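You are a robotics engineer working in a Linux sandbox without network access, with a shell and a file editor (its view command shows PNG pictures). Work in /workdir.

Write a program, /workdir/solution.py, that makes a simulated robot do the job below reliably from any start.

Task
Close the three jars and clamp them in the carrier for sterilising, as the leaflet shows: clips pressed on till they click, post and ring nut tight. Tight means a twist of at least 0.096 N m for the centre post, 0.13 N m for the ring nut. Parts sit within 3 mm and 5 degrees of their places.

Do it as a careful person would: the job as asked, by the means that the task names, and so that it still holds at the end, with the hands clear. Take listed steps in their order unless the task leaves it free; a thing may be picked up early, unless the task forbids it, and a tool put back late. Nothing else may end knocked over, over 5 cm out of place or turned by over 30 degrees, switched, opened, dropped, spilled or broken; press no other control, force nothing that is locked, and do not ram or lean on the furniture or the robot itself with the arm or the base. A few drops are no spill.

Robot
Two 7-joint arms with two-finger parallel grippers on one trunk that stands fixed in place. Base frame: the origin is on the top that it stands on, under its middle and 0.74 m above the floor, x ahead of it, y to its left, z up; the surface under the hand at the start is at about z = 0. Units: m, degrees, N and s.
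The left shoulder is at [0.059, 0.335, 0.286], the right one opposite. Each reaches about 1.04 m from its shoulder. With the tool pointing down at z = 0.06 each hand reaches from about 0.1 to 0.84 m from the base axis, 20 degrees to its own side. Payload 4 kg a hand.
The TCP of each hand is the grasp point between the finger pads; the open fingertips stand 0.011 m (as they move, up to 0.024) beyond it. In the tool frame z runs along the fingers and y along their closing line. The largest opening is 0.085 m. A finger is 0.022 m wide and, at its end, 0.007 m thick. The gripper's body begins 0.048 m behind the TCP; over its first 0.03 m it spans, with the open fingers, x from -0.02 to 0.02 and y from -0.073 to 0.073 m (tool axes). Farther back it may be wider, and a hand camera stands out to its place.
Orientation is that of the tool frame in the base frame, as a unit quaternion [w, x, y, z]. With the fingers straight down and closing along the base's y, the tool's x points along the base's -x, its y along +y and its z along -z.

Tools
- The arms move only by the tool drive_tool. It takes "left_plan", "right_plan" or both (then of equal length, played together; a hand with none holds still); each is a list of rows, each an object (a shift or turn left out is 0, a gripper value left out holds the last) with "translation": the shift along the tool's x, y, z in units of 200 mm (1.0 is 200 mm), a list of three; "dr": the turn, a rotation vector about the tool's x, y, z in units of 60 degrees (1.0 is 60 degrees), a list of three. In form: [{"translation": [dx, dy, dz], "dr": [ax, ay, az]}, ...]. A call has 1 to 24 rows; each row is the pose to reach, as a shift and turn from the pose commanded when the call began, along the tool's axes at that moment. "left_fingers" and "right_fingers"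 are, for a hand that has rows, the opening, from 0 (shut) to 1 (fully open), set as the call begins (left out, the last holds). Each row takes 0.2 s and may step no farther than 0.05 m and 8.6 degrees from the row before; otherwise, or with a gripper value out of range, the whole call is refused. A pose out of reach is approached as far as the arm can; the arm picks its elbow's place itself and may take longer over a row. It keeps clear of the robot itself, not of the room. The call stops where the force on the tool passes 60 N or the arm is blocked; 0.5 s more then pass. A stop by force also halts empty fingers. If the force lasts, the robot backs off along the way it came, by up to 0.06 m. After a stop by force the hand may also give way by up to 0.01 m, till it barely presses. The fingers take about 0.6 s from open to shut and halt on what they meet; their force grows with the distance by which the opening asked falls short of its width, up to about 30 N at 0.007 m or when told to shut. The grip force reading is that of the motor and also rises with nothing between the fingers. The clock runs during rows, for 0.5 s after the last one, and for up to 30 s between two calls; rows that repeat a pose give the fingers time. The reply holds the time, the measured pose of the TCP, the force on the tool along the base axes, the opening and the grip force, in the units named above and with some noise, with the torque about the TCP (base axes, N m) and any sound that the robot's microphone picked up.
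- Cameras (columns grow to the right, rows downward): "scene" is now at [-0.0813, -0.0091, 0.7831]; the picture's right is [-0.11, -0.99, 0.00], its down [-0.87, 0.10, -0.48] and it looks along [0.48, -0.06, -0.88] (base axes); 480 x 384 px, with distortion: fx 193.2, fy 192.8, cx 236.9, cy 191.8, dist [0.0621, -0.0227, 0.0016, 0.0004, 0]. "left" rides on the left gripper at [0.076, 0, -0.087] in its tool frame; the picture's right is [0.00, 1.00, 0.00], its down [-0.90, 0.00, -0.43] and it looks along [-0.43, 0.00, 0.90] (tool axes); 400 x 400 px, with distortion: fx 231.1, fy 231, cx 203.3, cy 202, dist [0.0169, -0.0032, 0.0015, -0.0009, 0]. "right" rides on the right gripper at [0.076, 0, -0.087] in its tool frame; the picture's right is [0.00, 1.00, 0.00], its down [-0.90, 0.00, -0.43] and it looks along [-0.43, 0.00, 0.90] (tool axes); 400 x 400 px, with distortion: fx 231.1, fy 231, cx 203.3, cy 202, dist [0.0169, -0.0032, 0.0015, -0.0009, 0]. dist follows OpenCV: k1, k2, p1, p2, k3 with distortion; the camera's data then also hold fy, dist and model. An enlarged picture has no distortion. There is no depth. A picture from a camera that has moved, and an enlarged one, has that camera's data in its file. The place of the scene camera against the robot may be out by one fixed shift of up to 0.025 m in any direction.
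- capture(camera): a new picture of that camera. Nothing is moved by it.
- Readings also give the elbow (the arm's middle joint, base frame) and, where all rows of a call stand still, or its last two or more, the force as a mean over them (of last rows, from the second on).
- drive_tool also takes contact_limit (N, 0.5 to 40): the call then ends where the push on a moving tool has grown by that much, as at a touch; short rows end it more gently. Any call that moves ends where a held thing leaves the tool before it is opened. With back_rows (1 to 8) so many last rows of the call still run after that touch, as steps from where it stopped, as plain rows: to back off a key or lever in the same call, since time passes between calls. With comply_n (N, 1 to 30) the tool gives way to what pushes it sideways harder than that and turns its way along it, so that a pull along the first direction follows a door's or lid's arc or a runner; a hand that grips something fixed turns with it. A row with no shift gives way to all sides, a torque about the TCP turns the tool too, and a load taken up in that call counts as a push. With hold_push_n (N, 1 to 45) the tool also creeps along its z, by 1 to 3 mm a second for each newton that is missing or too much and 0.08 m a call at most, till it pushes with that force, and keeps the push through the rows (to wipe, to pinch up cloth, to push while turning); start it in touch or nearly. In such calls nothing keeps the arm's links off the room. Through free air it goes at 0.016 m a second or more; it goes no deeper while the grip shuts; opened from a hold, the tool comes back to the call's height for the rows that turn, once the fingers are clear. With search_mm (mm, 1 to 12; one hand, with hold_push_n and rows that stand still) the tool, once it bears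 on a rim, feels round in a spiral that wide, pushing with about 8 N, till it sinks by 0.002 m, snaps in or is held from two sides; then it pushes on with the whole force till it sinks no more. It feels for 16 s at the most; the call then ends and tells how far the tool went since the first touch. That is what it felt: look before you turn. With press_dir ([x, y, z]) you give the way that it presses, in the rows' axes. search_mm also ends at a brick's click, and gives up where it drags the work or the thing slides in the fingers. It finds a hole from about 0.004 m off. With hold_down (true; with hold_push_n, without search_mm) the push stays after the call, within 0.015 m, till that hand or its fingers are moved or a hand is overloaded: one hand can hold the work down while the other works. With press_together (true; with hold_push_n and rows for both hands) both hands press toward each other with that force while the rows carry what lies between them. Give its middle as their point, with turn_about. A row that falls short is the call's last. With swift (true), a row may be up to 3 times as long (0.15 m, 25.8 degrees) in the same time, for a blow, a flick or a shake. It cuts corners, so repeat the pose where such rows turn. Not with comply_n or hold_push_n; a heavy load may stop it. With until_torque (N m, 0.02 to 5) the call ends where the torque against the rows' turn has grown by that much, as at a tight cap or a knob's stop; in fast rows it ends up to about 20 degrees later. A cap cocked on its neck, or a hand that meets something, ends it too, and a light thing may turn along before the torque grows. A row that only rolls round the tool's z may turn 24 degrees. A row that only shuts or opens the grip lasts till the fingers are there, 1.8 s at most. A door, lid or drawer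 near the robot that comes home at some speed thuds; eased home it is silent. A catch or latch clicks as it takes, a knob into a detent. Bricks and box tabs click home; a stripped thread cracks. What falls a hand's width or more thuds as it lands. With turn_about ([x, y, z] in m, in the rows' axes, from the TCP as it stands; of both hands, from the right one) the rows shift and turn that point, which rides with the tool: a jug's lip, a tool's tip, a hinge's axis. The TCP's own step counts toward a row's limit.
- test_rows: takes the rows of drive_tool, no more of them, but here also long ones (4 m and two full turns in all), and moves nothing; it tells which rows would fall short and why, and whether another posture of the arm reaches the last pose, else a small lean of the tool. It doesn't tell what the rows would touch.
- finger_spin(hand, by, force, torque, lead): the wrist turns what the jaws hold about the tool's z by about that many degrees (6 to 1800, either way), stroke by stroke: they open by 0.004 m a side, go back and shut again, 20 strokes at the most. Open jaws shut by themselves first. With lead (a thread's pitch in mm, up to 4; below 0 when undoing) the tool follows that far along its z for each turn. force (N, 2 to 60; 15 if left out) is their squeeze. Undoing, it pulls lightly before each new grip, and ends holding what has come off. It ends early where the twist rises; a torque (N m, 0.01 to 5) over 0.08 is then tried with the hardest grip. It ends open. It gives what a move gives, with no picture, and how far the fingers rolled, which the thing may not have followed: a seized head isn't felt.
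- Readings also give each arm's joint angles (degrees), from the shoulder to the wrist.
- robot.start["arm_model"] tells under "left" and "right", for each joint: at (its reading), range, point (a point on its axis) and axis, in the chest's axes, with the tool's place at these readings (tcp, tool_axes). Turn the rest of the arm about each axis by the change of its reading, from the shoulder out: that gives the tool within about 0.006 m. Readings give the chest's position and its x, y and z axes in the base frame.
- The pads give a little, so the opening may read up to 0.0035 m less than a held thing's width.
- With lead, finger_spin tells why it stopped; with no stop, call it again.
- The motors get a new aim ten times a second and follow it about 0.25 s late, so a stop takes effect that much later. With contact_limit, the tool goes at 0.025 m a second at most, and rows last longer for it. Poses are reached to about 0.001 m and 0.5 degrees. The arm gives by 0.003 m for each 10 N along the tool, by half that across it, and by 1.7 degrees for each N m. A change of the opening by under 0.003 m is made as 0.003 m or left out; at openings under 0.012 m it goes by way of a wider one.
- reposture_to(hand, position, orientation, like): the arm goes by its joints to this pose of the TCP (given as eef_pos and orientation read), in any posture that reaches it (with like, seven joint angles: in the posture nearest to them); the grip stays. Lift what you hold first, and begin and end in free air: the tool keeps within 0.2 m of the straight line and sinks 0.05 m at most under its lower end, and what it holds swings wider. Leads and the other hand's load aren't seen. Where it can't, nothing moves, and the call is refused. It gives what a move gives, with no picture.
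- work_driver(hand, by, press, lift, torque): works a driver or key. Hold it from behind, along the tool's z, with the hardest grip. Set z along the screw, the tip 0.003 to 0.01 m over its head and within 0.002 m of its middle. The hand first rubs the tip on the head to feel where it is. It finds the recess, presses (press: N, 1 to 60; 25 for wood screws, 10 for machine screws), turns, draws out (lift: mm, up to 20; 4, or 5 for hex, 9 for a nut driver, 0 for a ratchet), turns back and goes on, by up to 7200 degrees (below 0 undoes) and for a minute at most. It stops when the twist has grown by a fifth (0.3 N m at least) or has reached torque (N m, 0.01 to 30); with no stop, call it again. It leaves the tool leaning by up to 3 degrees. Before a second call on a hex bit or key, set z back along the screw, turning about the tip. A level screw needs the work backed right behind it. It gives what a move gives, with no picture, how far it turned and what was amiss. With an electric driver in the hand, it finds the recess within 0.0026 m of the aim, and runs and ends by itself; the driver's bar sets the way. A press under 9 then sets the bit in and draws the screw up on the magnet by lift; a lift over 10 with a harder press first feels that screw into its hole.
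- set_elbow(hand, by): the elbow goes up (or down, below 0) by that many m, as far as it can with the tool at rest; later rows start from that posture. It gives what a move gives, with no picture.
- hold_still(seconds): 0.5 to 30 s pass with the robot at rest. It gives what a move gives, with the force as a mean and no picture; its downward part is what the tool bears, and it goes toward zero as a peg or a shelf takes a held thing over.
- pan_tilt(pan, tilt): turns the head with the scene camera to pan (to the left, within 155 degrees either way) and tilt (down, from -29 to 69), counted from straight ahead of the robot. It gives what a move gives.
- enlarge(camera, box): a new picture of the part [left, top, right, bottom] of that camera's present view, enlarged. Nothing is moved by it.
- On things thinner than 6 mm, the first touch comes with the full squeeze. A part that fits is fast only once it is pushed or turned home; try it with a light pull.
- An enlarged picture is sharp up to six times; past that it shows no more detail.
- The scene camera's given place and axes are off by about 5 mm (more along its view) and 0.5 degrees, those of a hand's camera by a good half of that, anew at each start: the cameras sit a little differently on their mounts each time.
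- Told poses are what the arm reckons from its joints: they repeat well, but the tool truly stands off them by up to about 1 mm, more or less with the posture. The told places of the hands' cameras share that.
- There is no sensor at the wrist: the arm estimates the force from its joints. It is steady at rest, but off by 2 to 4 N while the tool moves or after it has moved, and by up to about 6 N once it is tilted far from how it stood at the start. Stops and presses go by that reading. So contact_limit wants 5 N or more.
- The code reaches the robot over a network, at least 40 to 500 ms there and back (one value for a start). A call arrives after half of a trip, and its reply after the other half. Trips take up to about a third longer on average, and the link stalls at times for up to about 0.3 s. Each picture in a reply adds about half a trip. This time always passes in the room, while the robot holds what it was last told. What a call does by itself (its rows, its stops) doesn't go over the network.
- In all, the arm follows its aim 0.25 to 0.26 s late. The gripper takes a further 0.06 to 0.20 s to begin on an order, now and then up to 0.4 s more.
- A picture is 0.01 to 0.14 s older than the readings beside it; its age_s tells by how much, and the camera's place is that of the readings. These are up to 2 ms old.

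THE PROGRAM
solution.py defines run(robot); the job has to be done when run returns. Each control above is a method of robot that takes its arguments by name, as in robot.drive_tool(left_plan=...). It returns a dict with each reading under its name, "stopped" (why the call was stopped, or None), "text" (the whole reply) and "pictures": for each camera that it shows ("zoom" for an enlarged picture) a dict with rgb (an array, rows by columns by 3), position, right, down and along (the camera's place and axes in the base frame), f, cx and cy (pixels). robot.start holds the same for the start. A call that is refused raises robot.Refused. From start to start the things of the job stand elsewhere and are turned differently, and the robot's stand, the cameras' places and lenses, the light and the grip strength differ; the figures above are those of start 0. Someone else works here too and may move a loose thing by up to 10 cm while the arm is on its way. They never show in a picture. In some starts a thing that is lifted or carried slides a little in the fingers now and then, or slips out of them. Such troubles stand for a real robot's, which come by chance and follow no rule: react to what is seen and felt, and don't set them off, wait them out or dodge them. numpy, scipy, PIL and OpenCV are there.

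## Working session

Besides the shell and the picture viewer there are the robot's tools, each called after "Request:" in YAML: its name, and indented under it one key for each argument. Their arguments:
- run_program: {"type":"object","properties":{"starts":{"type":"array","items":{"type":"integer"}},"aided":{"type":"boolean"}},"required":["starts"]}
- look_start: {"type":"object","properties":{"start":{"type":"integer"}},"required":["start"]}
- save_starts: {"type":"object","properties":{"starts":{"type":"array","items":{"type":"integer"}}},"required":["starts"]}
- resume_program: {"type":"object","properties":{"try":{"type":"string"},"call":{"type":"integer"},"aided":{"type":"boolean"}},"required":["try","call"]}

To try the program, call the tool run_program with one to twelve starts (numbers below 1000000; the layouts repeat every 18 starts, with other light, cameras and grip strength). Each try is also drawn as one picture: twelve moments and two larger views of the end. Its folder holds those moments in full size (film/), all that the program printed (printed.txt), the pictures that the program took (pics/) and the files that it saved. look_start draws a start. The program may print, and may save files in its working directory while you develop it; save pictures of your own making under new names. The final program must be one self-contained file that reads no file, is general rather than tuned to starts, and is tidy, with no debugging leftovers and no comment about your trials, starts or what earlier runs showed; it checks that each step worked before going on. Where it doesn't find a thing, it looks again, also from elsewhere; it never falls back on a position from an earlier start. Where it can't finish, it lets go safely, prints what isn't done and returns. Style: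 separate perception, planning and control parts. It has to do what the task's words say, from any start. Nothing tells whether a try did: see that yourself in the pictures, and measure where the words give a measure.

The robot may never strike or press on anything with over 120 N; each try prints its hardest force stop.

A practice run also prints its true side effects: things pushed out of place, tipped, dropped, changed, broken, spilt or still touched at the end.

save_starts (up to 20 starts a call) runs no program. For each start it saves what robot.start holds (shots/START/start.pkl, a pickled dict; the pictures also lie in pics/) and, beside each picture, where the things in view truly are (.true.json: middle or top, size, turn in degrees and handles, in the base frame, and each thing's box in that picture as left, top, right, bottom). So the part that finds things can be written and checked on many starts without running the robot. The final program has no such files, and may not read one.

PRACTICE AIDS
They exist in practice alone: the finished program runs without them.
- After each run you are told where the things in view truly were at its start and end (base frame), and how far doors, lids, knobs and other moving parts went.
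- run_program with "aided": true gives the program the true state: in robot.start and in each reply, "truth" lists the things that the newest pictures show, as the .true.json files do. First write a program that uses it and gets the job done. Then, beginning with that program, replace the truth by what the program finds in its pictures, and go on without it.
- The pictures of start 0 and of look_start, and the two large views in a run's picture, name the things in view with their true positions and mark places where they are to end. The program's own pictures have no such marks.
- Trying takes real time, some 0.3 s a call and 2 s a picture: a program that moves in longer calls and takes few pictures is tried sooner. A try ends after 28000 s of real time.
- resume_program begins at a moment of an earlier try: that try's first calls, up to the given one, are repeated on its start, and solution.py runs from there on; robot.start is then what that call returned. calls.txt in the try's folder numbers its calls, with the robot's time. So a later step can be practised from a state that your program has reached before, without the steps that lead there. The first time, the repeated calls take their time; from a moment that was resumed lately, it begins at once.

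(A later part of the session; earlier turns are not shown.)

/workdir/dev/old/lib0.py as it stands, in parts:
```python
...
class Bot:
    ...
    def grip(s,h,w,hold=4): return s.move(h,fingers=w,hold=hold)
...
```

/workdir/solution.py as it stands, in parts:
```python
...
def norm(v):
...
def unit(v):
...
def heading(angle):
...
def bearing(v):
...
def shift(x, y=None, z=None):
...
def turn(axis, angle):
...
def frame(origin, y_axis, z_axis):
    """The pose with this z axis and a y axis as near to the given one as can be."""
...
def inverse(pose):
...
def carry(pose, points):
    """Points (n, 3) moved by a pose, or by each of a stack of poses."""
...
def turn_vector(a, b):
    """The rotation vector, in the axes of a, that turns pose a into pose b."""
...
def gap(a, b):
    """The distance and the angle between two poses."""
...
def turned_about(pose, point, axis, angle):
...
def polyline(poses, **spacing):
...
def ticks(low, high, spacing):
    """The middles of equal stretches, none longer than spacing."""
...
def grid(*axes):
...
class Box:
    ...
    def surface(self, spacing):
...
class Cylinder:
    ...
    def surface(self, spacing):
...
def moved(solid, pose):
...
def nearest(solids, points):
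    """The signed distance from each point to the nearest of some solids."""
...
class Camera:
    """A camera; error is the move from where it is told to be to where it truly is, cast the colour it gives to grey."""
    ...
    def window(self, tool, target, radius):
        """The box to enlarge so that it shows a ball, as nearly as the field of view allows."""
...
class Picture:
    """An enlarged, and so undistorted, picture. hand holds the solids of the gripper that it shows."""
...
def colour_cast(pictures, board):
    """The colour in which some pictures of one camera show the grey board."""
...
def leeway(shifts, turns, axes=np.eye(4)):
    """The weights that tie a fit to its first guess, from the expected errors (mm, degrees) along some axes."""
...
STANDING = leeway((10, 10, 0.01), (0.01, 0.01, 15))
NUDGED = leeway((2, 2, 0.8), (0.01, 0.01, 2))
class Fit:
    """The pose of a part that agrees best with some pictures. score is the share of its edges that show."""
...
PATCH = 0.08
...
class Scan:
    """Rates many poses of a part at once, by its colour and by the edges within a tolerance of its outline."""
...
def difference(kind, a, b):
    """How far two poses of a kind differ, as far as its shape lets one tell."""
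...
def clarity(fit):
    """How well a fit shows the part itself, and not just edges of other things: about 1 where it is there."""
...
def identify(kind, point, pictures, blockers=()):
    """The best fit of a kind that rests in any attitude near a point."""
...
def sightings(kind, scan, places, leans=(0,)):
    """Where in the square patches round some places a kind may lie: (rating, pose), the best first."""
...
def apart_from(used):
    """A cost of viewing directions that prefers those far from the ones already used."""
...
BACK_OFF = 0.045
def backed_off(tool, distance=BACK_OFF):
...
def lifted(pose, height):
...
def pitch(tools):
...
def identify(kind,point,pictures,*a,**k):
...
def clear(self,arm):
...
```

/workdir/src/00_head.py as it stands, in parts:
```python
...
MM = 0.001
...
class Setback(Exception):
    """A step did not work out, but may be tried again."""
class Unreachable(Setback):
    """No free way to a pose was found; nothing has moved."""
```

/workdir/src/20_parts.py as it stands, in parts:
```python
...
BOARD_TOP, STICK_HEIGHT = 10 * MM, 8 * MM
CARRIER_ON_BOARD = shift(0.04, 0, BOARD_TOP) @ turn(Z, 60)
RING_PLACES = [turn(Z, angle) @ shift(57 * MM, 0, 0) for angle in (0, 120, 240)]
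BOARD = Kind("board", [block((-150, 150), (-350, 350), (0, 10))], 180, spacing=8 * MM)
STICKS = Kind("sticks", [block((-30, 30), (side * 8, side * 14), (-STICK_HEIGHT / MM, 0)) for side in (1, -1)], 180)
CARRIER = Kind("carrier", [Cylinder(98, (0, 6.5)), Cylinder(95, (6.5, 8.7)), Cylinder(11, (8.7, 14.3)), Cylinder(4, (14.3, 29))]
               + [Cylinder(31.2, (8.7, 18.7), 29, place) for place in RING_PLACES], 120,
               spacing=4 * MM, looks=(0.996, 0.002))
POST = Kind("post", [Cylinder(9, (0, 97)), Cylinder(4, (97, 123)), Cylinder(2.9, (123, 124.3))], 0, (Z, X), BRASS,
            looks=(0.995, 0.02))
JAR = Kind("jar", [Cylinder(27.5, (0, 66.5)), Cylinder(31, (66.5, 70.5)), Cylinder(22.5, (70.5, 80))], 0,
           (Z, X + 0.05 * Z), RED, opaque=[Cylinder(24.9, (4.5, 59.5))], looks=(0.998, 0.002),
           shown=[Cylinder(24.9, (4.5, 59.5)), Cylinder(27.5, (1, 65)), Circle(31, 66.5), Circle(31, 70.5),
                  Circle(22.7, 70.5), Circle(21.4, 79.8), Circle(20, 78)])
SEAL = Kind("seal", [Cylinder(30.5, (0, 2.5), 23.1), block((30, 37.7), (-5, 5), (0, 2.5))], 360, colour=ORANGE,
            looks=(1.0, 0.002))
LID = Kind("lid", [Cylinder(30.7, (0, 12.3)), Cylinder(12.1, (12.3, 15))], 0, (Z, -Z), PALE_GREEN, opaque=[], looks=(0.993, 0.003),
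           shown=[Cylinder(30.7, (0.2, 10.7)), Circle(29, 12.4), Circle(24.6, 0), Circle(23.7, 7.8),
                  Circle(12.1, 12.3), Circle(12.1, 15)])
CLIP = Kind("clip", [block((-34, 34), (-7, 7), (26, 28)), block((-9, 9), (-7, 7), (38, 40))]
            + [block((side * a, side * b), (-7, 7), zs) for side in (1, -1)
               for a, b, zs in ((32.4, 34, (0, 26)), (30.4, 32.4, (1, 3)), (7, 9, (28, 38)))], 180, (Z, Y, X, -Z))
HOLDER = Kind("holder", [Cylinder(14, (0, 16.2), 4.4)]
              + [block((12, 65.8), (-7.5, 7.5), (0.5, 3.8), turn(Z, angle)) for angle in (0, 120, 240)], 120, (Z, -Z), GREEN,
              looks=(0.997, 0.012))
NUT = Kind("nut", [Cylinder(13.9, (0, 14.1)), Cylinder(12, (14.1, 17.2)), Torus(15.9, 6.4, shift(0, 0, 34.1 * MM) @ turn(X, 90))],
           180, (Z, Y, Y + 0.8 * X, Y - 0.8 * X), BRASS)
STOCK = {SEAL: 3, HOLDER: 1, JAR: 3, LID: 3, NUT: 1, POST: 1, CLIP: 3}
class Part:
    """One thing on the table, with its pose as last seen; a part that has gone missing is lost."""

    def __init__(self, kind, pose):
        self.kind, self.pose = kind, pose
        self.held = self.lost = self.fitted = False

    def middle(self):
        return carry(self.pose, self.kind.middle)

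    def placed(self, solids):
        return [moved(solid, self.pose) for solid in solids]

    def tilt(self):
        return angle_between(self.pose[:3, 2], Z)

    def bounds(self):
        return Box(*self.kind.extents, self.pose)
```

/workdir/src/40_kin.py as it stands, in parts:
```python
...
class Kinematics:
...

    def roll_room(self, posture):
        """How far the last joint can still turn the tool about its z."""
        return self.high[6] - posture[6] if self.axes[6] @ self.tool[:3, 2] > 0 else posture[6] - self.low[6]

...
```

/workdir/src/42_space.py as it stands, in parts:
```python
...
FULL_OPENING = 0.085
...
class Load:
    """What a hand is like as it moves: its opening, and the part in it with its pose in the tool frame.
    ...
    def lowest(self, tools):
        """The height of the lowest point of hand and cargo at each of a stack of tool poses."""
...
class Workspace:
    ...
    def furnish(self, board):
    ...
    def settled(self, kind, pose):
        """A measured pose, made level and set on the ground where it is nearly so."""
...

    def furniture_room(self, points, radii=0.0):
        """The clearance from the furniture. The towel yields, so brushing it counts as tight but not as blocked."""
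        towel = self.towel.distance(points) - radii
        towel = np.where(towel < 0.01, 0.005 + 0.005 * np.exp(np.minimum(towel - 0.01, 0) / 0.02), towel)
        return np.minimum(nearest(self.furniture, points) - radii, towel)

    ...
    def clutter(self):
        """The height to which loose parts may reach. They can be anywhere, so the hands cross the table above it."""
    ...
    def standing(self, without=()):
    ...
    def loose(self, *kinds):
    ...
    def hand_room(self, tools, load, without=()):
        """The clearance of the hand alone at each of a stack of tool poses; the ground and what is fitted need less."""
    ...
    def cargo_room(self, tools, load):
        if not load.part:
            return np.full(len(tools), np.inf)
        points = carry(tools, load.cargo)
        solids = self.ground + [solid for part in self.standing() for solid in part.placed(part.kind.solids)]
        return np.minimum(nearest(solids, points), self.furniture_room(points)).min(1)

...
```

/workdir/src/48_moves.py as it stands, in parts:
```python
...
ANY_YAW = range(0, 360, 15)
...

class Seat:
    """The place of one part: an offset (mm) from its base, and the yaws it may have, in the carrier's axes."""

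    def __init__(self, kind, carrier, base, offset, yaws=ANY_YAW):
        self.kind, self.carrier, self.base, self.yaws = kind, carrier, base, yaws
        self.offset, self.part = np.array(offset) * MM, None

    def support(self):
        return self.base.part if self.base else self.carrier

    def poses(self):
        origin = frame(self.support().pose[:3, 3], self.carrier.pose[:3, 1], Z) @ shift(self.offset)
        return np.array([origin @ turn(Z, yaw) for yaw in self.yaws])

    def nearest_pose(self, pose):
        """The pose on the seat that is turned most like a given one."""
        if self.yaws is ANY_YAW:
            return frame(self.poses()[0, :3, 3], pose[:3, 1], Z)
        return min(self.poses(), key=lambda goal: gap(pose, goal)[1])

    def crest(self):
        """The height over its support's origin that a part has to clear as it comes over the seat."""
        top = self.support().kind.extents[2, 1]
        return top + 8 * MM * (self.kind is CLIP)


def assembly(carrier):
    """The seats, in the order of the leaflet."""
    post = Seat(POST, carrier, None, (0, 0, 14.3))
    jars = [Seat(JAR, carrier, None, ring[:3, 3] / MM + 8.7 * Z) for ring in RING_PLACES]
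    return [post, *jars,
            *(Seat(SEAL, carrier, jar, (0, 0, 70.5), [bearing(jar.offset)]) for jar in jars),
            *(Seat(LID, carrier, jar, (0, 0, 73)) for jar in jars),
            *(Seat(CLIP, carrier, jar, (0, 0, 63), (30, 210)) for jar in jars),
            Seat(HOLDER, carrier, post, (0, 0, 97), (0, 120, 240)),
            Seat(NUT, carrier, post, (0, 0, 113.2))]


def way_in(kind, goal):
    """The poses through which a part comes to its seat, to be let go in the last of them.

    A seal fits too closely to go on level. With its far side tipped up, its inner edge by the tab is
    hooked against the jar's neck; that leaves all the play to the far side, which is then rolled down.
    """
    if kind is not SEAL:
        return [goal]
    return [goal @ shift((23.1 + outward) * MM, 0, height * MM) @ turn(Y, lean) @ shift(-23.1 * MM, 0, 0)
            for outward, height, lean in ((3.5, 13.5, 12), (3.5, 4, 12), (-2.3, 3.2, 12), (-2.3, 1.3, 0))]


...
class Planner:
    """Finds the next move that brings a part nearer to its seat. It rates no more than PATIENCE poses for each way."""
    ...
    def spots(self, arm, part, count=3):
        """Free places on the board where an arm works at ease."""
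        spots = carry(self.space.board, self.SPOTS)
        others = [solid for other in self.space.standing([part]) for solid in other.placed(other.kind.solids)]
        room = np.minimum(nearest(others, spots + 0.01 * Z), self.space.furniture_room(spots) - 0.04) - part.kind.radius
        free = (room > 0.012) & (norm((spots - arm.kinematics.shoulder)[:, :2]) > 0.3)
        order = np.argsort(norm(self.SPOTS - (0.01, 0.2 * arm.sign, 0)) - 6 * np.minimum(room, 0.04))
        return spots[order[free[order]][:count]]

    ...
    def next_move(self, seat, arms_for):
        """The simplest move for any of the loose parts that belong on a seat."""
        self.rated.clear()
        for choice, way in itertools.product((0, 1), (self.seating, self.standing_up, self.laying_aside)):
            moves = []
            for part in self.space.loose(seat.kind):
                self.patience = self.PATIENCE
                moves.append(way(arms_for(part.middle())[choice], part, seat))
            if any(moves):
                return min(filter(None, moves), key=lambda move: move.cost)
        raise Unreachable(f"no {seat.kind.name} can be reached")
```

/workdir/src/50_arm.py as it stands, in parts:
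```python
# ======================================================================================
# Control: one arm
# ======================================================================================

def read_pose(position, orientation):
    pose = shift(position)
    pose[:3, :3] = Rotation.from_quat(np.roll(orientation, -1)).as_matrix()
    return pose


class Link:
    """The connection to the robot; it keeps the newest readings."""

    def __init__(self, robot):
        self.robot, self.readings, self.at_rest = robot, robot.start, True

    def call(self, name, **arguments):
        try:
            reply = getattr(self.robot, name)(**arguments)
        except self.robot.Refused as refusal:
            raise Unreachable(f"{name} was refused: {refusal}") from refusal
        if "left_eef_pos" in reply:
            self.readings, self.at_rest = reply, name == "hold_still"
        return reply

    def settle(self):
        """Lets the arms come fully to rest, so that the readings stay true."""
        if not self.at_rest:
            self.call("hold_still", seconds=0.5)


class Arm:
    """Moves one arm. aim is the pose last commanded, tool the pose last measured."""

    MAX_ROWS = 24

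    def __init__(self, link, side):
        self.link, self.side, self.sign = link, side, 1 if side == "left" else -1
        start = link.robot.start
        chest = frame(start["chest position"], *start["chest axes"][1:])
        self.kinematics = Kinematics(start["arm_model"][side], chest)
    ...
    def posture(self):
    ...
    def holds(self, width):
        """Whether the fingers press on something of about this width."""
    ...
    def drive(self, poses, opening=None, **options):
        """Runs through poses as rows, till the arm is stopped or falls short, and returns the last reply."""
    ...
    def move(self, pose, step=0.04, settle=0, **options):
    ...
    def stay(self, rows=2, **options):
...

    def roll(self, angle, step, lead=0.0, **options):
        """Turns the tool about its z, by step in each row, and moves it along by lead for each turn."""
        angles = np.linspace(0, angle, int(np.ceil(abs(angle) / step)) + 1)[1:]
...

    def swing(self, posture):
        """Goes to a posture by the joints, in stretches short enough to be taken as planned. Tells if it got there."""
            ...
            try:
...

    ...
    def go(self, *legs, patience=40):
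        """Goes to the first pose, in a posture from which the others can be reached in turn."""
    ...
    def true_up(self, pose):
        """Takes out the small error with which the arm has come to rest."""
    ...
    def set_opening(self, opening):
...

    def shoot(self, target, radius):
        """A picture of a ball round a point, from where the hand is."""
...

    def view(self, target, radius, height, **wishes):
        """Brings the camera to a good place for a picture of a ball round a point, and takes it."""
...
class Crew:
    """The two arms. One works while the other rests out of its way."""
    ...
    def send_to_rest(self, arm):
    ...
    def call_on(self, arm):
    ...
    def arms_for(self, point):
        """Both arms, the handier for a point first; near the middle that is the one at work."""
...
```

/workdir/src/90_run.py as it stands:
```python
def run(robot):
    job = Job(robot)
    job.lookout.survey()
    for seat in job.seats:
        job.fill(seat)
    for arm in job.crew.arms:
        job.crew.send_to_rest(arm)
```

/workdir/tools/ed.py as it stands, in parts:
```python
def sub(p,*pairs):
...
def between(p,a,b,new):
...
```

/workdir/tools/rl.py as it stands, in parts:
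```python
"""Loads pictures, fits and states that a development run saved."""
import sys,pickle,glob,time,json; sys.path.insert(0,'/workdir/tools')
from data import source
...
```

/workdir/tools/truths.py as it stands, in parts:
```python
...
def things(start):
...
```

```bash
cd /workdir && cat > /tmp/e2.py <<'E'
import sys; sys.path.insert(0,'/workdir/tools')
from ed import *
sub('src/00_head.py','''    """No free way to a pose was found; nothing has moved."""
''','''    """There is no free way to a pose."""


def persist(step, *arguments, tries=3):
    """Takes a step, and takes it again if it does not work out."""
    for _ in range(tries - 1):
        with contextlib.suppress(Setback):
            return step(*arguments)
    return step(*arguments)
''')
sub('src/20_parts.py','''    """One thing on the table, with its pose as last seen; a part that has gone missing is lost."""''',
'''    """One thing on the table, with its pose as last seen; it is lost while that pose is not to be trusted."""''',
'''    def bounds(self):''','''    def foot(self):
        return carry(self.pose, self.kind.hull)[:, 2].min()

    def bounds(self):''')
sub('src/42_space.py','''    def furniture_room(self''','''    def solids(self, without=()):
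        return [solid for part in self.standing(without) for solid in part.placed(part.kind.solids)]

    def landing(self, kind, pose):
        """Where a part would land that fell straight down from a pose."""
        solids = self.ground + self.solids()
        while (room := nearest(solids, carry(pose, kind.outline)).min()) > 1 * MM:
            pose = shift(0, 0, -room) @ pose
        return pose

    def furniture_room(self''',
'''        solids = self.ground + [solid for part in self.standing() for solid in part.placed(part.kind.solids)]
        return np.minimum(nearest(solids, points), self.furniture_room(points)).min(1)''',
'''        return np.minimum(nearest(self.ground + self.solids(), points), self.furniture_room(points)).min(1)''')
between('src/48_moves.py','class Seat:','def way_in','''class Seat:
    """The place of one part: an offset from its base, and the yaws it may have, in the carrier's axes.

    rise is the height above that place at which the part comes clear of it. Lengths are given in millimetres.
    """

    def __init__(self, kind, carrier, base, offset, rise, yaws=ANY_YAW):
        self.kind, self.carrier, self.base, self.yaws = kind, carrier, base, yaws
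        self.offset, self.rise, self.part = np.array(offset) * MM, rise * MM, None

    def support(self):
        return self.base.part if self.base else self.carrier

    def poses(self):
        origin = frame(self.support().pose[:3, 3], self.carrier.pose[:3, 1], Z) @ shift(self.offset)
        return np.array([origin @ turn(Z, yaw) for yaw in self.yaws])

    def nearest_pose(self, pose):
        """The pose on the seat that is turned most like a given one."""
        if self.yaws is ANY_YAW:
            return frame(self.poses()[0, :3, 3], pose[:3, 1], Z)
        return min(self.poses(), key=lambda goal: gap(pose, goal)[1])


def assembly(carrier):
    """The seats, in the order of the leaflet."""
    post = Seat(POST, carrier, None, (0, 0, 14.3), 14.7)
    jars = [Seat(JAR, carrier, None, ring[:3, 3] / MM + 8.7 * Z, 14) for ring in RING_PLACES]
    holder = Seat(HOLDER, carrier, post, (0, 0, 97), 27.3, (0, 120, 240))
    return [post, *jars,
            *(Seat(SEAL, carrier, jar, (0, 0, 70.5), 9.5, [bearing(jar.offset)]) for jar in jars),
            *(Seat(LID, carrier, jar, (0, 0, 73), 7) for jar in jars),
            *(Seat(CLIP, carrier, jar, (0, 0, 63), 25, (30, 210)) for jar in jars),
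            holder, Seat(NUT, carrier, holder, (0, 0, 16.2), 11.1)]


''')
sub('src/48_moves.py','''        others = [solid for other in self.space.standing([part]) for solid in other.placed(other.kind.solids)]
        room = np.minimum(nearest(others, spots + 0.01 * Z), self.space.furniture_room(spots) - 0.04) - part.kind.radius
''','''        room = nearest(self.space.solids([part]), spots + 0.01 * Z)
        room = np.minimum(room, self.space.furniture_room(spots) - 0.04) - part.kind.radius
''','''        """The simplest move for any of the loose parts that belong on a seat."""
        self.rated.clear()
''','''        """The simplest move for any of the loose parts that belong on a seat; one that lies on the carrier goes first."""
        self.rated.clear()
        parts = self.space.loose(seat.kind)
        parts = [part for part in parts if norm((part.middle() - seat.carrier.middle())[:2]) < CARRIER.radius] or parts
''','''            for part in self.space.loose(seat.kind):
''','''            for part in parts:
''')
sub('src/50_arm.py','''    """The connection to the robot; it keeps the newest readings."""''','''    """The connection to the robot; it keeps the newest readings and counts the clicks that were heard."""''',
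'''        self.robot, self.readings, self.at_rest = robot, robot.start, True''','''        self.robot, self.readings, self.at_rest, self.clicks = robot, robot.start, True, 0''',
'''        if "left_eef_pos" in reply:
''','''        self.clicks += "snap" in reply["text"]
        if "left_eef_pos" in reply:
''')
between('src/50_arm.py','    def roll(self','    def swing(self','''    def wind(self, point, angle, step, lead=0.0, **options):
        """Turns the tool clockwise round the vertical through a point, by step in each row, sinking by lead for each turn."""
        angles = np.linspace(0, angle, int(np.ceil(abs(angle) / step)) + 1)[1:]
        return self.drive([lifted(turned_about(self.aim, point, -Z, turned), -lead * turned / 360) for turned in angles], **options)

    def spin(self, angle, lead, **options):
        """Spins a round thing between the fingers; returns the angle and whether its twist ended that."""
        reply = self.link.call("finger_spin", hand=self.side, by=angle, force=20, lead=np.sign(angle) * lead / MM, **options)
        self.aim = self.tool
        return reply["fingers rolled"], bool(reply["stopped"])

''')
open('src/60_lookout.py','w').write('''# ======================================================================================
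# Control: looking for the parts
# ======================================================================================

WIDE_REACHES = (4 * MM, 3 * MM, 2 * MM, 1 * MM, 0.6 * MM, 0.4 * MM)
LOW_LEVEL = 0.8 * BOARD_TOP
PROOF, LIKENESS = 0.72, 0.55
CLOSE, FAR = 0.255, 0.32


def find_board(link):
    """Roughly where the board lies, judged by the carrier as the head's camera shows it."""
    places = grid(ticks(0.2, 0.6, PATCH), ticks(-0.32, 0.24, PATCH), (BOARD_TOP,))
    for pan in (None, 0, -20, 20):
        if pan is not None:
            link.call("pan_tilt", pan=pan, tilt=60)
        camera = Camera(link.call("capture", camera="scene")["pictures"]["scene"])
        reply = link.call("enlarge", camera="scene", box=camera.window(np.eye(4), places.mean(0), 0.46))
        found = sightings(CARRIER, Scan([Picture(reply["pictures"]["zoom"], camera)], 4 * MM), places)
        if found and found[0][0] > 0.38:
            return shift(found[0][1][:3, 3] - CARRIER_ON_BOARD[:3, 3])
    raise Setback("the carrier is not to be seen")


def patches_round(point, reach, levels):
    across = ticks(-reach, reach, PATCH)
    return grid(point[0] + across, point[1] + across, levels)


class Lookout:
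    """Finds the parts with the hands' cameras and keeps their poses up to date."""

    TILES = [(0.19, 0.093), (0, 0.093), (-0.19, 0.093), (-0.19, 0.28), (0, 0.28), (0.19, 0.28)]
    FALSE_LEADS = 4

    def __init__(self, crew):
        self.crew, self.space = crew, crew.space
        self.carrier, self.carrier_checked = Part(CARRIER, self.space.board @ CARRIER_ON_BOARD), False
        self.carrier.fitted = self.carrier.lost = True
        self.space.parts.append(self.carrier)

    def arm_for(self, point):
        return self.crew.call_on(self.crew.arms_for(point)[0])

    def views(self, arm, target, radius, height, count, yaws=itertools.repeat(range(0, 360, 30))):
        """Pictures of a ball from directions far apart, as many of them as the arm can take."""
        pictures = []
        for _, choice in zip(range(count), yaws):
            used = [unit(picture.pose[:3, 3] - target) for picture in pictures[-2:]]
            with contextlib.suppress(Setback):
                pictures.append(arm.view(target, radius, height, direction_cost=apart_from(used), yaws=choice))
        return pictures

    def blockers(self, point, without=()):
        """The solids of the parts that may hide a point."""
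        return [solid for part in self.space.parts if not (part.lost or part in without)
                and norm(part.middle() - point) < part.kind.radius + 0.1 for solid in part.placed(part.kind.opaque)]

    def fit(self, part, pictures, ties, guess=None, **options):
        guess = part.pose if guess is None else guess
        return Fit(part.kind, guess, pictures, ties, blockers=self.blockers(part.middle(), [part]), **options)

    def find_carrier(self, arm):
        """Finds the carrier near where it was; what is fitted to it has gone along."""
        was = self.carrier.pose
        pictures = self.views(arm, was[:3, 3], 0.16, FAR, 2)
        for _, pose in sightings(CARRIER, Scan(pictures, 3 * MM), patches_round(was[:3, 3], 0.12, (BOARD_TOP,)))[:3]:
            pose = pose @ turn(Z, 120 * round(turn_vector(pose, was)[2] / 120))
            fit = Fit(CARRIER, pose, pictures, STANDING, WIDE_REACHES)
            if fit.score > 0.2:
                for part in self.space.parts:
                    if part.fitted:
                        part.pose = fit.pose @ inverse(was) @ part.pose
                self.carrier.lost, self.carrier_checked = False, True
                return
        raise Setback("the carrier is not to be seen")

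    def calibrate(self, arm):
        """Finds how the hand's camera truly sits, from views of the carrier from all sides."""
        if self.carrier.lost:
            self.find_carrier(arm)
        yaws = [[arm.sign * yaw + change for change in (0, 30, -30)] for yaw in (0, 90, 180, 270)]
        pictures = self.views(arm, self.carrier.middle(), 0.105, CLOSE, 4, yaws)
        fit = Fit(CARRIER, self.carrier.pose, pictures, leeway((5, 5, 0.01), (0.01, 0.01, 5)), WIDE_REACHES, calibrate=True)
        if fit.score < 0.3:
            arm.camera.error, self.carrier.lost = np.eye(4), True
            raise Setback("the carrier does not show clearly")
        self.carrier.pose, self.carrier_checked = fit.pose, False

    def tiles(self, arm):
        """Pictures that cover the arm's half of the table."""
        pictures = []
        for x, y in self.TILES:
            target = carry(self.space.board, (x, arm.sign * y, 0.015))
            pictures += self.views(arm, target, 0.15, FAR, 1, [range(0, 360, 90)])
        if not pictures:
            raise Setback(f"the {arm.side} camera gets no view of the table")
        arm.camera.cast = colour_cast(pictures, self.space.board)
        return pictures

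    def table_patches(self):
        return carry(self.space.board, grid(ticks(-0.32, 0.32, PATCH), ticks(-0.4, 0.4, PATCH), (LOW_LEVEL,)))

    def perches(self):
        """Places above the table on which a part may have come to rest: the sticks, the carrier and what is on it."""
        levels = [0.022] + [0.095] * any(part.fitted and part.kind is JAR for part in self.space.parts)
        sticks = [part.pose[:3, 3] for part in self.space.loose(STICKS)]
        return np.array([*sticks, *patches_round(self.carrier.middle(), 0.12, levels)])

    def survey(self):
        """Measures the table and finds every part on it."""
        arms = sorted(self.crew.arms, key=lambda arm: norm(arm.tool[:2, 3] - self.carrier.pose[:2, 3]))
        persist(self.find_carrier, arms[0])
        self.space.furnish(self.carrier.pose @ inverse(CARRIER_ON_BOARD))
        pictures = []
        for arm in arms:
            persist(self.calibrate, persist(self.crew.call_on, arm))
            pictures += persist(self.tiles, arm)
        self.space.furnish(Fit(BOARD, self.carrier.pose @ inverse(CARRIER_ON_BOARD), pictures, STANDING).pose)
        with contextlib.suppress(Setback):
            self.comb(pictures, self.table_patches())
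            self.comb_table()

    def missing(self, kind):
        return STOCK[kind] - sum(part.kind is kind and not part.lost for part in self.space.parts)

    def vacant(self, kind, pose):
        """Whether a part could lie at a pose without being inside something else."""
        points = carry(pose, kind.outline)
        room = np.minimum(nearest(self.space.solids() + self.space.columns, points), self.space.furniture_room(points))
        return (room < -1.5 * MM).mean() < 0.15 and all(
            norm(part.middle() - carry(pose, kind.middle)) > 0.012 for part in self.space.loose(*STOCK))

    def comb(self, pictures, places):
        """Searches pictures for the missing parts: flat on the table first, then leaning, then on top of things."""
        dismissed = []
        for where, leans in ((places, (0,)), (places, (24,)), (self.perches(), (0, 24))):
            if any(map(self.missing, STOCK)):
                self.search(Scan(pictures, 2.5 * MM), where, leans, dismissed)

    def comb_table(self):
        if any(map(self.missing, STOCK)):
            arms = self.crew.arms_for(self.carrier.middle())
            self.comb([picture for arm in arms for picture in self.tiles(self.crew.call_on(arm))], self.table_patches())

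    def search(self, scan, places, leans, dismissed):
        """Nominates the likeliest sightings of the missing parts, and examines each of them from close by."""
        queues, nominees = {}, []

        def blank(part):
            for solid in part.placed(part.kind.solids):
                scan.blank(solid.surface(0.01))

        def worth_a_look(kind, pose):
            return self.vacant(kind, pose) and all(
                other.kind is not kind or norm(other.middle() - carry(pose, kind.middle)) > 0.012 for other in dismissed)

        def nominate(kind):
            pose = next(queues[kind], None)
            if pose is not None:
                nominees.append(Part(kind, pose))
                self.space.parts.append(nominees[-1])
                blank(nominees[-1])

        for part in self.space.standing() if places[0, 2] < BOARD_TOP else self.space.loose(*STOCK):
            blank(part)
        for kind in filter(self.missing, STOCK):
            poses = filter(functools.partial(worth_a_look, kind), (pose for _, pose in sightings(kind, scan, places, leans)))
            queues[kind] = itertools.islice(poses, self.missing(kind) + self.FALSE_LEADS)
            for _ in range(self.missing(kind)):
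                nominate(kind)
        while nominees:
            hand = min(self.crew.arms, key=lambda arm: arm.resting).tool[:3, 3]
            part = min(nominees, key=lambda part: norm(part.middle() - hand) + self.crew.arms_for(part.middle())[0].resting)
            nominees.remove(part)
            if not self.examine(part):
                dismissed.append(part)
                nominate(part.kind)

    def close_views(self, part):
        for arm in self.crew.arms_for(part.middle()):
            with contextlib.suppress(Setback):
                pictures = self.views(self.crew.call_on(arm), part.middle(), part.kind.radius + 0.015, CLOSE, 3)
                if len(pictures) > 1:
                    return pictures
        return []

    def examine(self, part):
        """Measures a part from close by, and tells whether it is near its pose; if not, it is struck off."""
        kind, pictures = part.kind, self.close_views(part)
        point = np.r_[part.middle()[:2], max(part.foot(), LOW_LEVEL + 0.004 * (kind is SEAL))]
        fit = identify(kind, point, pictures, self.blockers(point, [part])) if pictures else None
        if not fit or clarity(fit) < PROOF or any(other.kind is kind and difference(kind, other.pose, fit.pose) < 4 * MM
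                                                  for other in self.space.standing([part])):
            self.space.parts.remove(part)
            return False
        part.pose, part.lost = self.space.settled(kind, fit.pose), False
        on_sticks = kind is SEAL and part.tilt() < 1 and abs(part.foot() - BOARD_TOP - STICK_HEIGHT) < 1 * MM
        if on_sticks and all(norm(sticks.middle() - part.middle()) > 0.04 for sticks in self.space.loose(STICKS)):
            self.space.parts.append(Part(STICKS, part.pose))
        return True

    def find_again(self, kind):
        """Looks for the lost parts where they were, then round there, then all over the table; one of a kind is needed."""
        if self.carrier.lost:
            self.find_carrier(self.arm_for(self.carrier.middle()))
        lost = [part for part in self.space.parts if part.lost]
        for part in lost:
            part.pose = self.space.landing(part.kind, part.pose)
        gone = [part for part in lost if not self.examine(part)]
        for part in gone:
            if self.missing(part.kind):
                point = np.r_[part.middle()[:2], 0.015]
                self.comb(self.views(self.arm_for(point), point, 0.15, FAR, 1), patches_round(point, 0.16, (LOW_LEVEL,)))
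        if gone or not self.space.loose(kind):
            self.comb_table()
        if not self.space.loose(kind):
            raise Setback(f"no {kind.name} is to be seen")

    def doubt(self, point):
        """Has the loose parts round a point looked for again."""
        for part in self.space.loose(*STOCK):
            part.lost = norm(part.middle() - point) < 0.16

    def confirm(self, arm, part):
        """Checks, from where the hand is, that a part still lies where it did, and brings its pose up to date."""
        fit = self.fit(part, [arm.shoot(part.middle(), part.kind.radius + 0.01)], NUDGED)
        distance, angle = gap(part.pose, fit.pose)
        if clarity(fit) < LIKENESS or distance > 4 * MM or angle > 5:
            part.lost = True
            raise Setback(f"the {part.kind.name} is not where it was")
        part.pose = fit.pose

    def sight(self, arm, part):
        """Measures a part of the assembly from where the hand is. If it does not show, the carrier has to be checked."""
        fit = self.fit(part, [arm.shoot(part.middle(), part.kind.radius + 0.005)], NUDGED)
        checked, self.carrier_checked = self.carrier_checked, False
        if fit.score > 0.25:
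            part.pose = fit.pose
        elif not checked:
            self.carrier.lost = True
            raise Setback("the carrier is not where it was")

    def fit_load(self, arm, picture, guess):
        return self.fit(arm.load.part, [picture], leeway((5, 0.3, 5), (1, 6, 1), arm.tool), arm.tool @ guess)

    def measure_hold(self, arm, part, width):
        """Measures a part that the fingers have closed on, while its support still tells its height and lean."""
        picture = arm.shoot(part.middle(), part.kind.radius + 0.01)
        part.pose, part.held = self.fit(part, [picture], NUDGED).pose, True
        arm.load = Load(width, part, inverse(arm.tool) @ part.pose, part.pose)
        arm.load.seen = inverse(arm.tool) @ self.fit_load(arm, picture, arm.load.hold).pose

    def follow_hold(self, arm):
        """Where the load has clearly moved in the picture, moves its hold by as much."""
        load, part = arm.load, arm.load.part
        picture = arm.shoot(part.middle(), part.kind.radius + 0.01)
        still = self.fit(part, [picture], leeway(0.1, 0.1), arm.tool @ load.seen, reaches=Fit.REACHES[-1:])
        slid = self.fit_load(arm, picture, load.seen)
        if slid.score > 1.2 * still.score and clarity(slid) > LIKENESS:
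            seen = inverse(arm.tool) @ slid.pose
            arm.load = Load(load.opening, part, seen @ inverse(load.seen) @ load.hold, load.origin, seen)
            part.pose = arm.tool @ arm.load.hold

    def check_seat(self, arm, part):
        """Makes sure that a part which has just been let go shows where it should, and lies level."""
        fit = self.fit(part, [arm.shoot(part.middle(), part.kind.radius + 0.01)], leeway(4, 6))
        distance, angle = gap(part.pose, fit.pose)
        if fit.score < 0.3 or distance > 5 * MM or angle > 3.5:
            part.lost = True
            raise Setback(f"the {part.kind.name} does not lie as it should")


''')
open('src/70_handler.py','w').write('''# ======================================================================================
# Control: picking and placing
# ======================================================================================

TOUCH = 6.0


class Handler:
    """Takes parts up and sets them down."""

    PROBES = [0 * X] + [radius * MM * heading(angle + 30 * ring) for ring, radius in enumerate((1.1, 2.2))
                        for angle in (0, 180, 60, 240, 120, 300)]

    def __init__(self, crew, lookout):
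        self.crew, self.space, self.lookout = crew, crew.space, lookout

    def pick(self, arm, part, grip):
        """Takes a part with a grip and lifts it a little."""
        self.crew.call_on(arm).set_opening(grip.opening)
        tool = part.pose @ grip.pose
        height = max(0, self.space.clutter() + 5 * MM - arm.load.lowest(backed_off(tool)[None])[0])
        arm.go(lifted(backed_off(tool), height), backed_off(tool), tool, lifted(tool, 0.03))
        self.lookout.confirm(arm, part)
        try:
            self.close_in(arm, part, grip)
        except Setback:
            self.let_go(arm, grip.opening)
            raise
        self.lookout.measure_hold(arm, part, grip.width)
        arm.move(lifted(arm.aim, 0.025), step=0.008)
        self.check_hold(arm)

    def close_in(self, arm, part, grip):
        tool = part.pose @ grip.pose
        reply = arm.drive(polyline([arm.aim, backed_off(tool, 0.8 * BACK_OFF), tool], step=0.01), contact_limit=8)
        if reply["stopped"] and gap(arm.tool, tool)[0] > 2 * MM:
            self.lookout.doubt(tool[:3, 3])
            raise Setback(f"the hand met something on its way to the {part.kind.name}")
        arm.true_up(tool)
        if not arm.close_on(grip.width):
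            part.lost = True
            raise Setback(f"the fingers did not close on the {part.kind.name}")

    @staticmethod
    def feel_hold(arm):
        part = arm.load.part
        part.pose = arm.tool @ arm.load.hold
        if not arm.holds(arm.load.opening):
            raise Setback(f"the {part.kind.name} has slipped out")

    def check_hold(self, arm):
        """Makes sure that the load is still in the fingers, and follows it where it has slid."""
        self.feel_hold(arm)
        self.lookout.follow_hold(arm)

    def carry_to(self, arm, goals, height, way=lambda goal: [goal]):
        """Brings the load to a height above the first goal that it can get to along its way, and returns that goal."""
        for goal in goals[:5]:
            tools = way(goal) @ inverse(arm.load.hold)
            with contextlib.suppress(Unreachable):
                arm.go(lifted(goal @ inverse(arm.load.hold), height), *tools, backed_off(tools[-1]))
                self.check_hold(arm)
                return goal
        raise Setback(f"there is no free way with the {arm.load.part.kind.name}")

    def lower(self, arm, goal, force=TOUCH):
        """Lowers the load onto a goal till it touches, and returns by how much it stays above."""
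        tool = goal @ inverse(arm.load.hold)
        touched = arm.move(lifted(tool, -8 * MM), step=3 * MM, contact_limit=force)["stopped"]
        self.feel_hold(arm)
        if not touched:
            raise Setback(f"the {arm.load.part.kind.name} finds nothing to rest on")
        return arm.tool[2, 3] - tool[2, 3]

    @staticmethod
    def let_go(arm, opening):
        if arm.load.part:
            arm.load.part.held = False
        arm.set_opening(opening)
        arm.move(backed_off(arm.aim), step=0.015)

    def set_down(self, arm, goals):
        """Sets the load down, to be looked at again as it has come to rest."""
        part, goal = arm.load.part, self.carry_to(arm, goals, 0.02)
        if self.lower(arm, goal) > 8 * MM:
            self.lookout.doubt(goal[:3, 3])
        self.let_go(arm, min(arm.load.opening + 0.02, FULL_OPENING))
        part.lost = True

    def line_up(self, arm, seat, goals):
        """Brings the load just over its seat, by pictures of both, and returns the pose in which it is to end."""
        self.carry_to(arm, goals, seat.rise + 0.016, functools.partial(way_in, seat.kind))
        self.lookout.sight(arm, seat.support())
        goal = seat.nearest_pose(arm.load.part.pose)
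        above = lifted(goal, seat.rise + 4 * MM)
        arm.move(above @ inverse(arm.load.hold), step=0.008, settle=1)
        self.check_hold(arm)
        arm.true_up(above @ inverse(arm.load.hold))
        return goal

    def insert(self, arm, goal, slack):
        """Lowers the lined-up load to within slack of a goal, and returns by how much it stays above.

        Where it catches, it is tried a little to each side.
        """
        above = arm.aim
        for offset in self.PROBES:
            if offset.any():
                arm.drive([above, shift(offset) @ above])
            if (height := self.lower(arm, shift(offset) @ goal)) < slack:
                return height
        raise Setback(f"the {arm.load.part.kind.name} does not go down")

    def clear_hand(self, arm):
        """After a setback: puts what the hand still holds back where it came from, or else down where it is."""
        load = arm.load
        if not load.part:
            return
        if arm.holds(load.opening):
            with contextlib.suppress(Setback):
                arm.move(lifted(arm.aim, 0.03), step=0.01, contact_limit=20)
                self.check_hold(arm)
                return self.set_down(arm, [load.origin])
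        if arm.holds(load.opening):
            arm.move(lifted(arm.aim, -arm.aim[2, 3]), step=0.01, contact_limit=TOUCH)
        load.part.pose, load.part.held, load.part.lost = arm.tool @ load.hold, False, True
        arm.set_opening(min(load.opening + 0.012, FULL_OPENING))
        tools = arm.aim[None]
        if arm.load.lowest(tools)[0] < self.space.clutter() + 0.01 or self.space.hand_room(tools, arm.load)[0] < 0.025:
            arm.move(backed_off(arm.aim), step=0.015, contact_limit=10)


''')
sub('src/50_arm.py','''    def shoot(self''','''    def close_on(self, width):
        """Closes the fingers on something of this width, and tells whether they hold it."""
        self.stay(1, opening=max(width - 0.015, 0))
        return self.holds(width)

    def shoot(self''')
open('src/80_job.py','w').write('''# ======================================================================================
# Control: the job
# ======================================================================================

POST_TORQUE, NUT_TORQUE = 0.15, 0.2
THREAD_PITCH = 1.25 * MM
CLIP_PUSHES = (15, 25, 35, 45)


class Fitter:
    """Fits a part that hangs lined up over its seat, each kind in its own way, and makes sure that it is home."""

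    def __init__(self, handler):
        self.handler, self.lookout = handler, handler.lookout

    def fit(self, move, seat):
        arm, part = move.arm, move.part
        goal = self.handler.line_up(arm, seat, move.goals)
        ways = {POST: self.screw_post, SEAL: self.roll_seal, LID: self.seat_lid, CLIP: self.press_clip, NUT: self.screw_nut}
        ways.get(part.kind, self.slip_on)(arm, goal)
        self.handler.let_go(arm, move.grip.opening)
        part.pose = goal
        if part.kind in (JAR, SEAL, HOLDER):
            self.lookout.check_seat(arm, part)
        part.fitted, seat.part = True, part

    def slip_on(self, arm, goal):
        self.handler.insert(arm, goal, 3 * MM)

    def roll_seal(self, arm, goal):
        way = way_in(SEAL, goal) @ inverse(arm.load.hold)
        arm.move(way[0], step=5 * MM)
        if arm.drive(polyline(way, step=2.5 * MM, angle=2.5), contact_limit=20)["stopped"]:
            raise Setback("the seal catches on the jar's neck")

    def seat_lid(self, arm, goal):
        if self.handler.insert(arm, goal, 5 * MM) > 1.2 * MM and self.handler.lower(arm, goal, 15) > 2.5 * MM:
            raise Setback("the lid does not come down on its seal")

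    def press_clip(self, arm, goal):
        clicks = arm.link.clicks
        self.handler.insert(arm, goal, 6 * MM)
        for push in CLIP_PUSHES:
            if arm.link.clicks == clicks:
                arm.stay(6, hold_push_n=push)
        if arm.link.clicks == clicks:
            raise Setback("the clip does not click")

    def start_thread(self, arm, goal):
        """Sets the load on its stud, with the tool along it, and returns about how far it has to turn."""
        height = self.handler.insert(arm, goal, 12.5 * MM if arm.load.part.kind is NUT else 9 * MM)
        load, tool = arm.load, arm.aim
        if pitch(tool) > 1.5 or norm(load.hold[:2, 3]) > 2 * MM:
            arm.stay(1, opening=load.opening + 0.012)
            arm.move(frame(np.r_[load.part.pose[:2, 3], tool[2, 3]], tool[:3, 1], -Z), step=2 * MM, settle=1)
            arm.load = Load(load.opening, load.part, inverse(arm.tool) @ load.part.pose, load.origin)
            arm.load.seen = arm.load.hold
        return 360 * height / THREAD_PITCH

    @staticmethod
    def tighten(stroke, expected):
        """Makes strokes till two in a row are ended by the twist; returns the angle, and whether it is as expected."""
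        turned, stops = 0, 0
        while stops < 2 and turned < expected + 900:
            angle, stopped = stroke()
            turned += max(angle, 5)
            stops = stopped * (stops * (angle < 30) + 1)
        return turned, stops == 2 and turned > expected - 600

    def screw_post(self, arm, goal):
        expected = self.start_thread(arm, goal)
        turned, tight = self.tighten(lambda: arm.spin(720, THREAD_PITCH, torque=POST_TORQUE), expected)
        if not tight:
            while turned > -360 and not arm.holds(arm.load.opening):
                turned -= max(abs(arm.spin(-720, THREAD_PITCH)[0]), 90)
            arm.close_on(arm.load.opening)
            raise Setback("the post does not screw down")

    @staticmethod
    def nut_stroke(arm, axis, way=1):
        """Takes a fresh hold of the nut's ring, half a turn back if the wrist needs that, and gives it a quarter turn."""
        if arm.kinematics.roll_room(arm.posture, way) < 105:
            arm.stay(1, opening=0.05)
            arm.wind(axis, -180 * way, 7.5)
        else:
            arm.stay(1, opening=0.016)
        if not arm.close_on(arm.load.opening):
            raise Setback("the fingers did not close on the nut's ring")
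        before = arm.tool
        stopped = arm.wind(axis, 90 * way, 3.75, THREAD_PITCH, until_torque=NUT_TORQUE if way > 0 else 1.0)["stopped"]
        return abs(turn_vector(before, arm.tool)[2]), bool(stopped)

    def screw_nut(self, arm, goal):
        expected = self.start_thread(arm, goal)
        axis = arm.load.part.pose[:3, 3]
        turned, tight = self.tighten(lambda: self.nut_stroke(arm, axis), expected)
        if not tight:
            for _ in range(int(turned / 90) + 2):
                self.nut_stroke(arm, axis, -1)
            raise Setback("the nut does not screw down")


class Job:
    """Fills the seats one after the other, and recovers from what goes wrong."""

    MOVES, DEAD_ENDS = 12, 3

    def __init__(self, robot):
        self.link = Link(robot)
        self.crew = Crew(self.link, find_board(self.link))
        self.lookout, self.planner = Lookout(self.crew), Planner(self.crew.space)
        self.handler = Handler(self.crew, self.lookout)
        self.fitter, self.seats = Fitter(self.handler), assembly(self.lookout.carrier)

    def next_move(self, seat):
        """Plans a move; where there is none, the parts in question are marked to be measured anew."""
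        self.lookout.find_again(seat.kind)
        try:
            return self.planner.next_move(seat, self.crew.arms_for)
        except Unreachable:
            for part in self.crew.space.loose(seat.kind):
                part.lost = True
            raise

    def make(self, move, seat):
        try:
            self.handler.pick(move.arm, move.part, move.grip)
            if move.seats:
                self.fitter.fit(move, seat)
            else:
                self.handler.set_down(move.arm, move.goals)
        except Setback as setback:
            print(f"Setback: {setback}.")
            self.planner.failed.append((move.arm, move.part, move.grip))
            self.handler.clear_hand(move.arm)

    def fill(self, seat):
        for _ in range(self.MOVES):
            self.make(persist(self.next_move, seat, tries=self.DEAD_ENDS), seat)
            if seat.part:
                return
        raise Setback(f"the {seat.kind.name} could not be fitted")

    def do(self):
        self.lookout.survey()
        for seat in self.seats:
            self.fill(seat)

    def wind_up(self):
        """Leaves both hands empty and out of the way."""
        for arm in self.crew.arms:
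            with contextlib.suppress(Setback):
                self.handler.clear_hand(arm)
                self.crew.send_to_rest(arm)

    def undone(self):
        return [seat.kind.name for seat in self.seats if not seat.part]


''')
open('src/90_run.py','w').write('''def run(robot):
    try:
        job = Job(robot)
    except Setback as setback:
        print(f"Nothing is done: {setback}.")
        return
    try:
        job.do()
    except Setback as setback:
        print(f"Giving up: {setback}.")
    finally:
        job.wind_up()
        print(f"Not fitted: {', '.join(job.undone())}." if job.undone() else "The jars are closed and clamped.")
''')
sub('src/40_kin.py','''    def roll_room(self, posture):
        """How far the last joint can still turn the tool about its z."""
        return self.high[6] - posture[6] if self.axes[6] @ self.tool[:3, 2] > 0 else posture[6] - self.low[6]''',
'''    def roll_room(self, posture, way):
        """How far the last joint can still turn the tool about its z, one way (1) or the other (-1)."""
        return self.high[6] - posture[6] if way * self.axes[6] @ self.tool[:3, 2] > 0 else posture[6] - self.low[6]''')
E
python3 /tmp/e2.py && ./build.sh && python3 -m pyflakes solution.py 2>&1 | head
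```

```text
python3.13: No module named pyflakes
```

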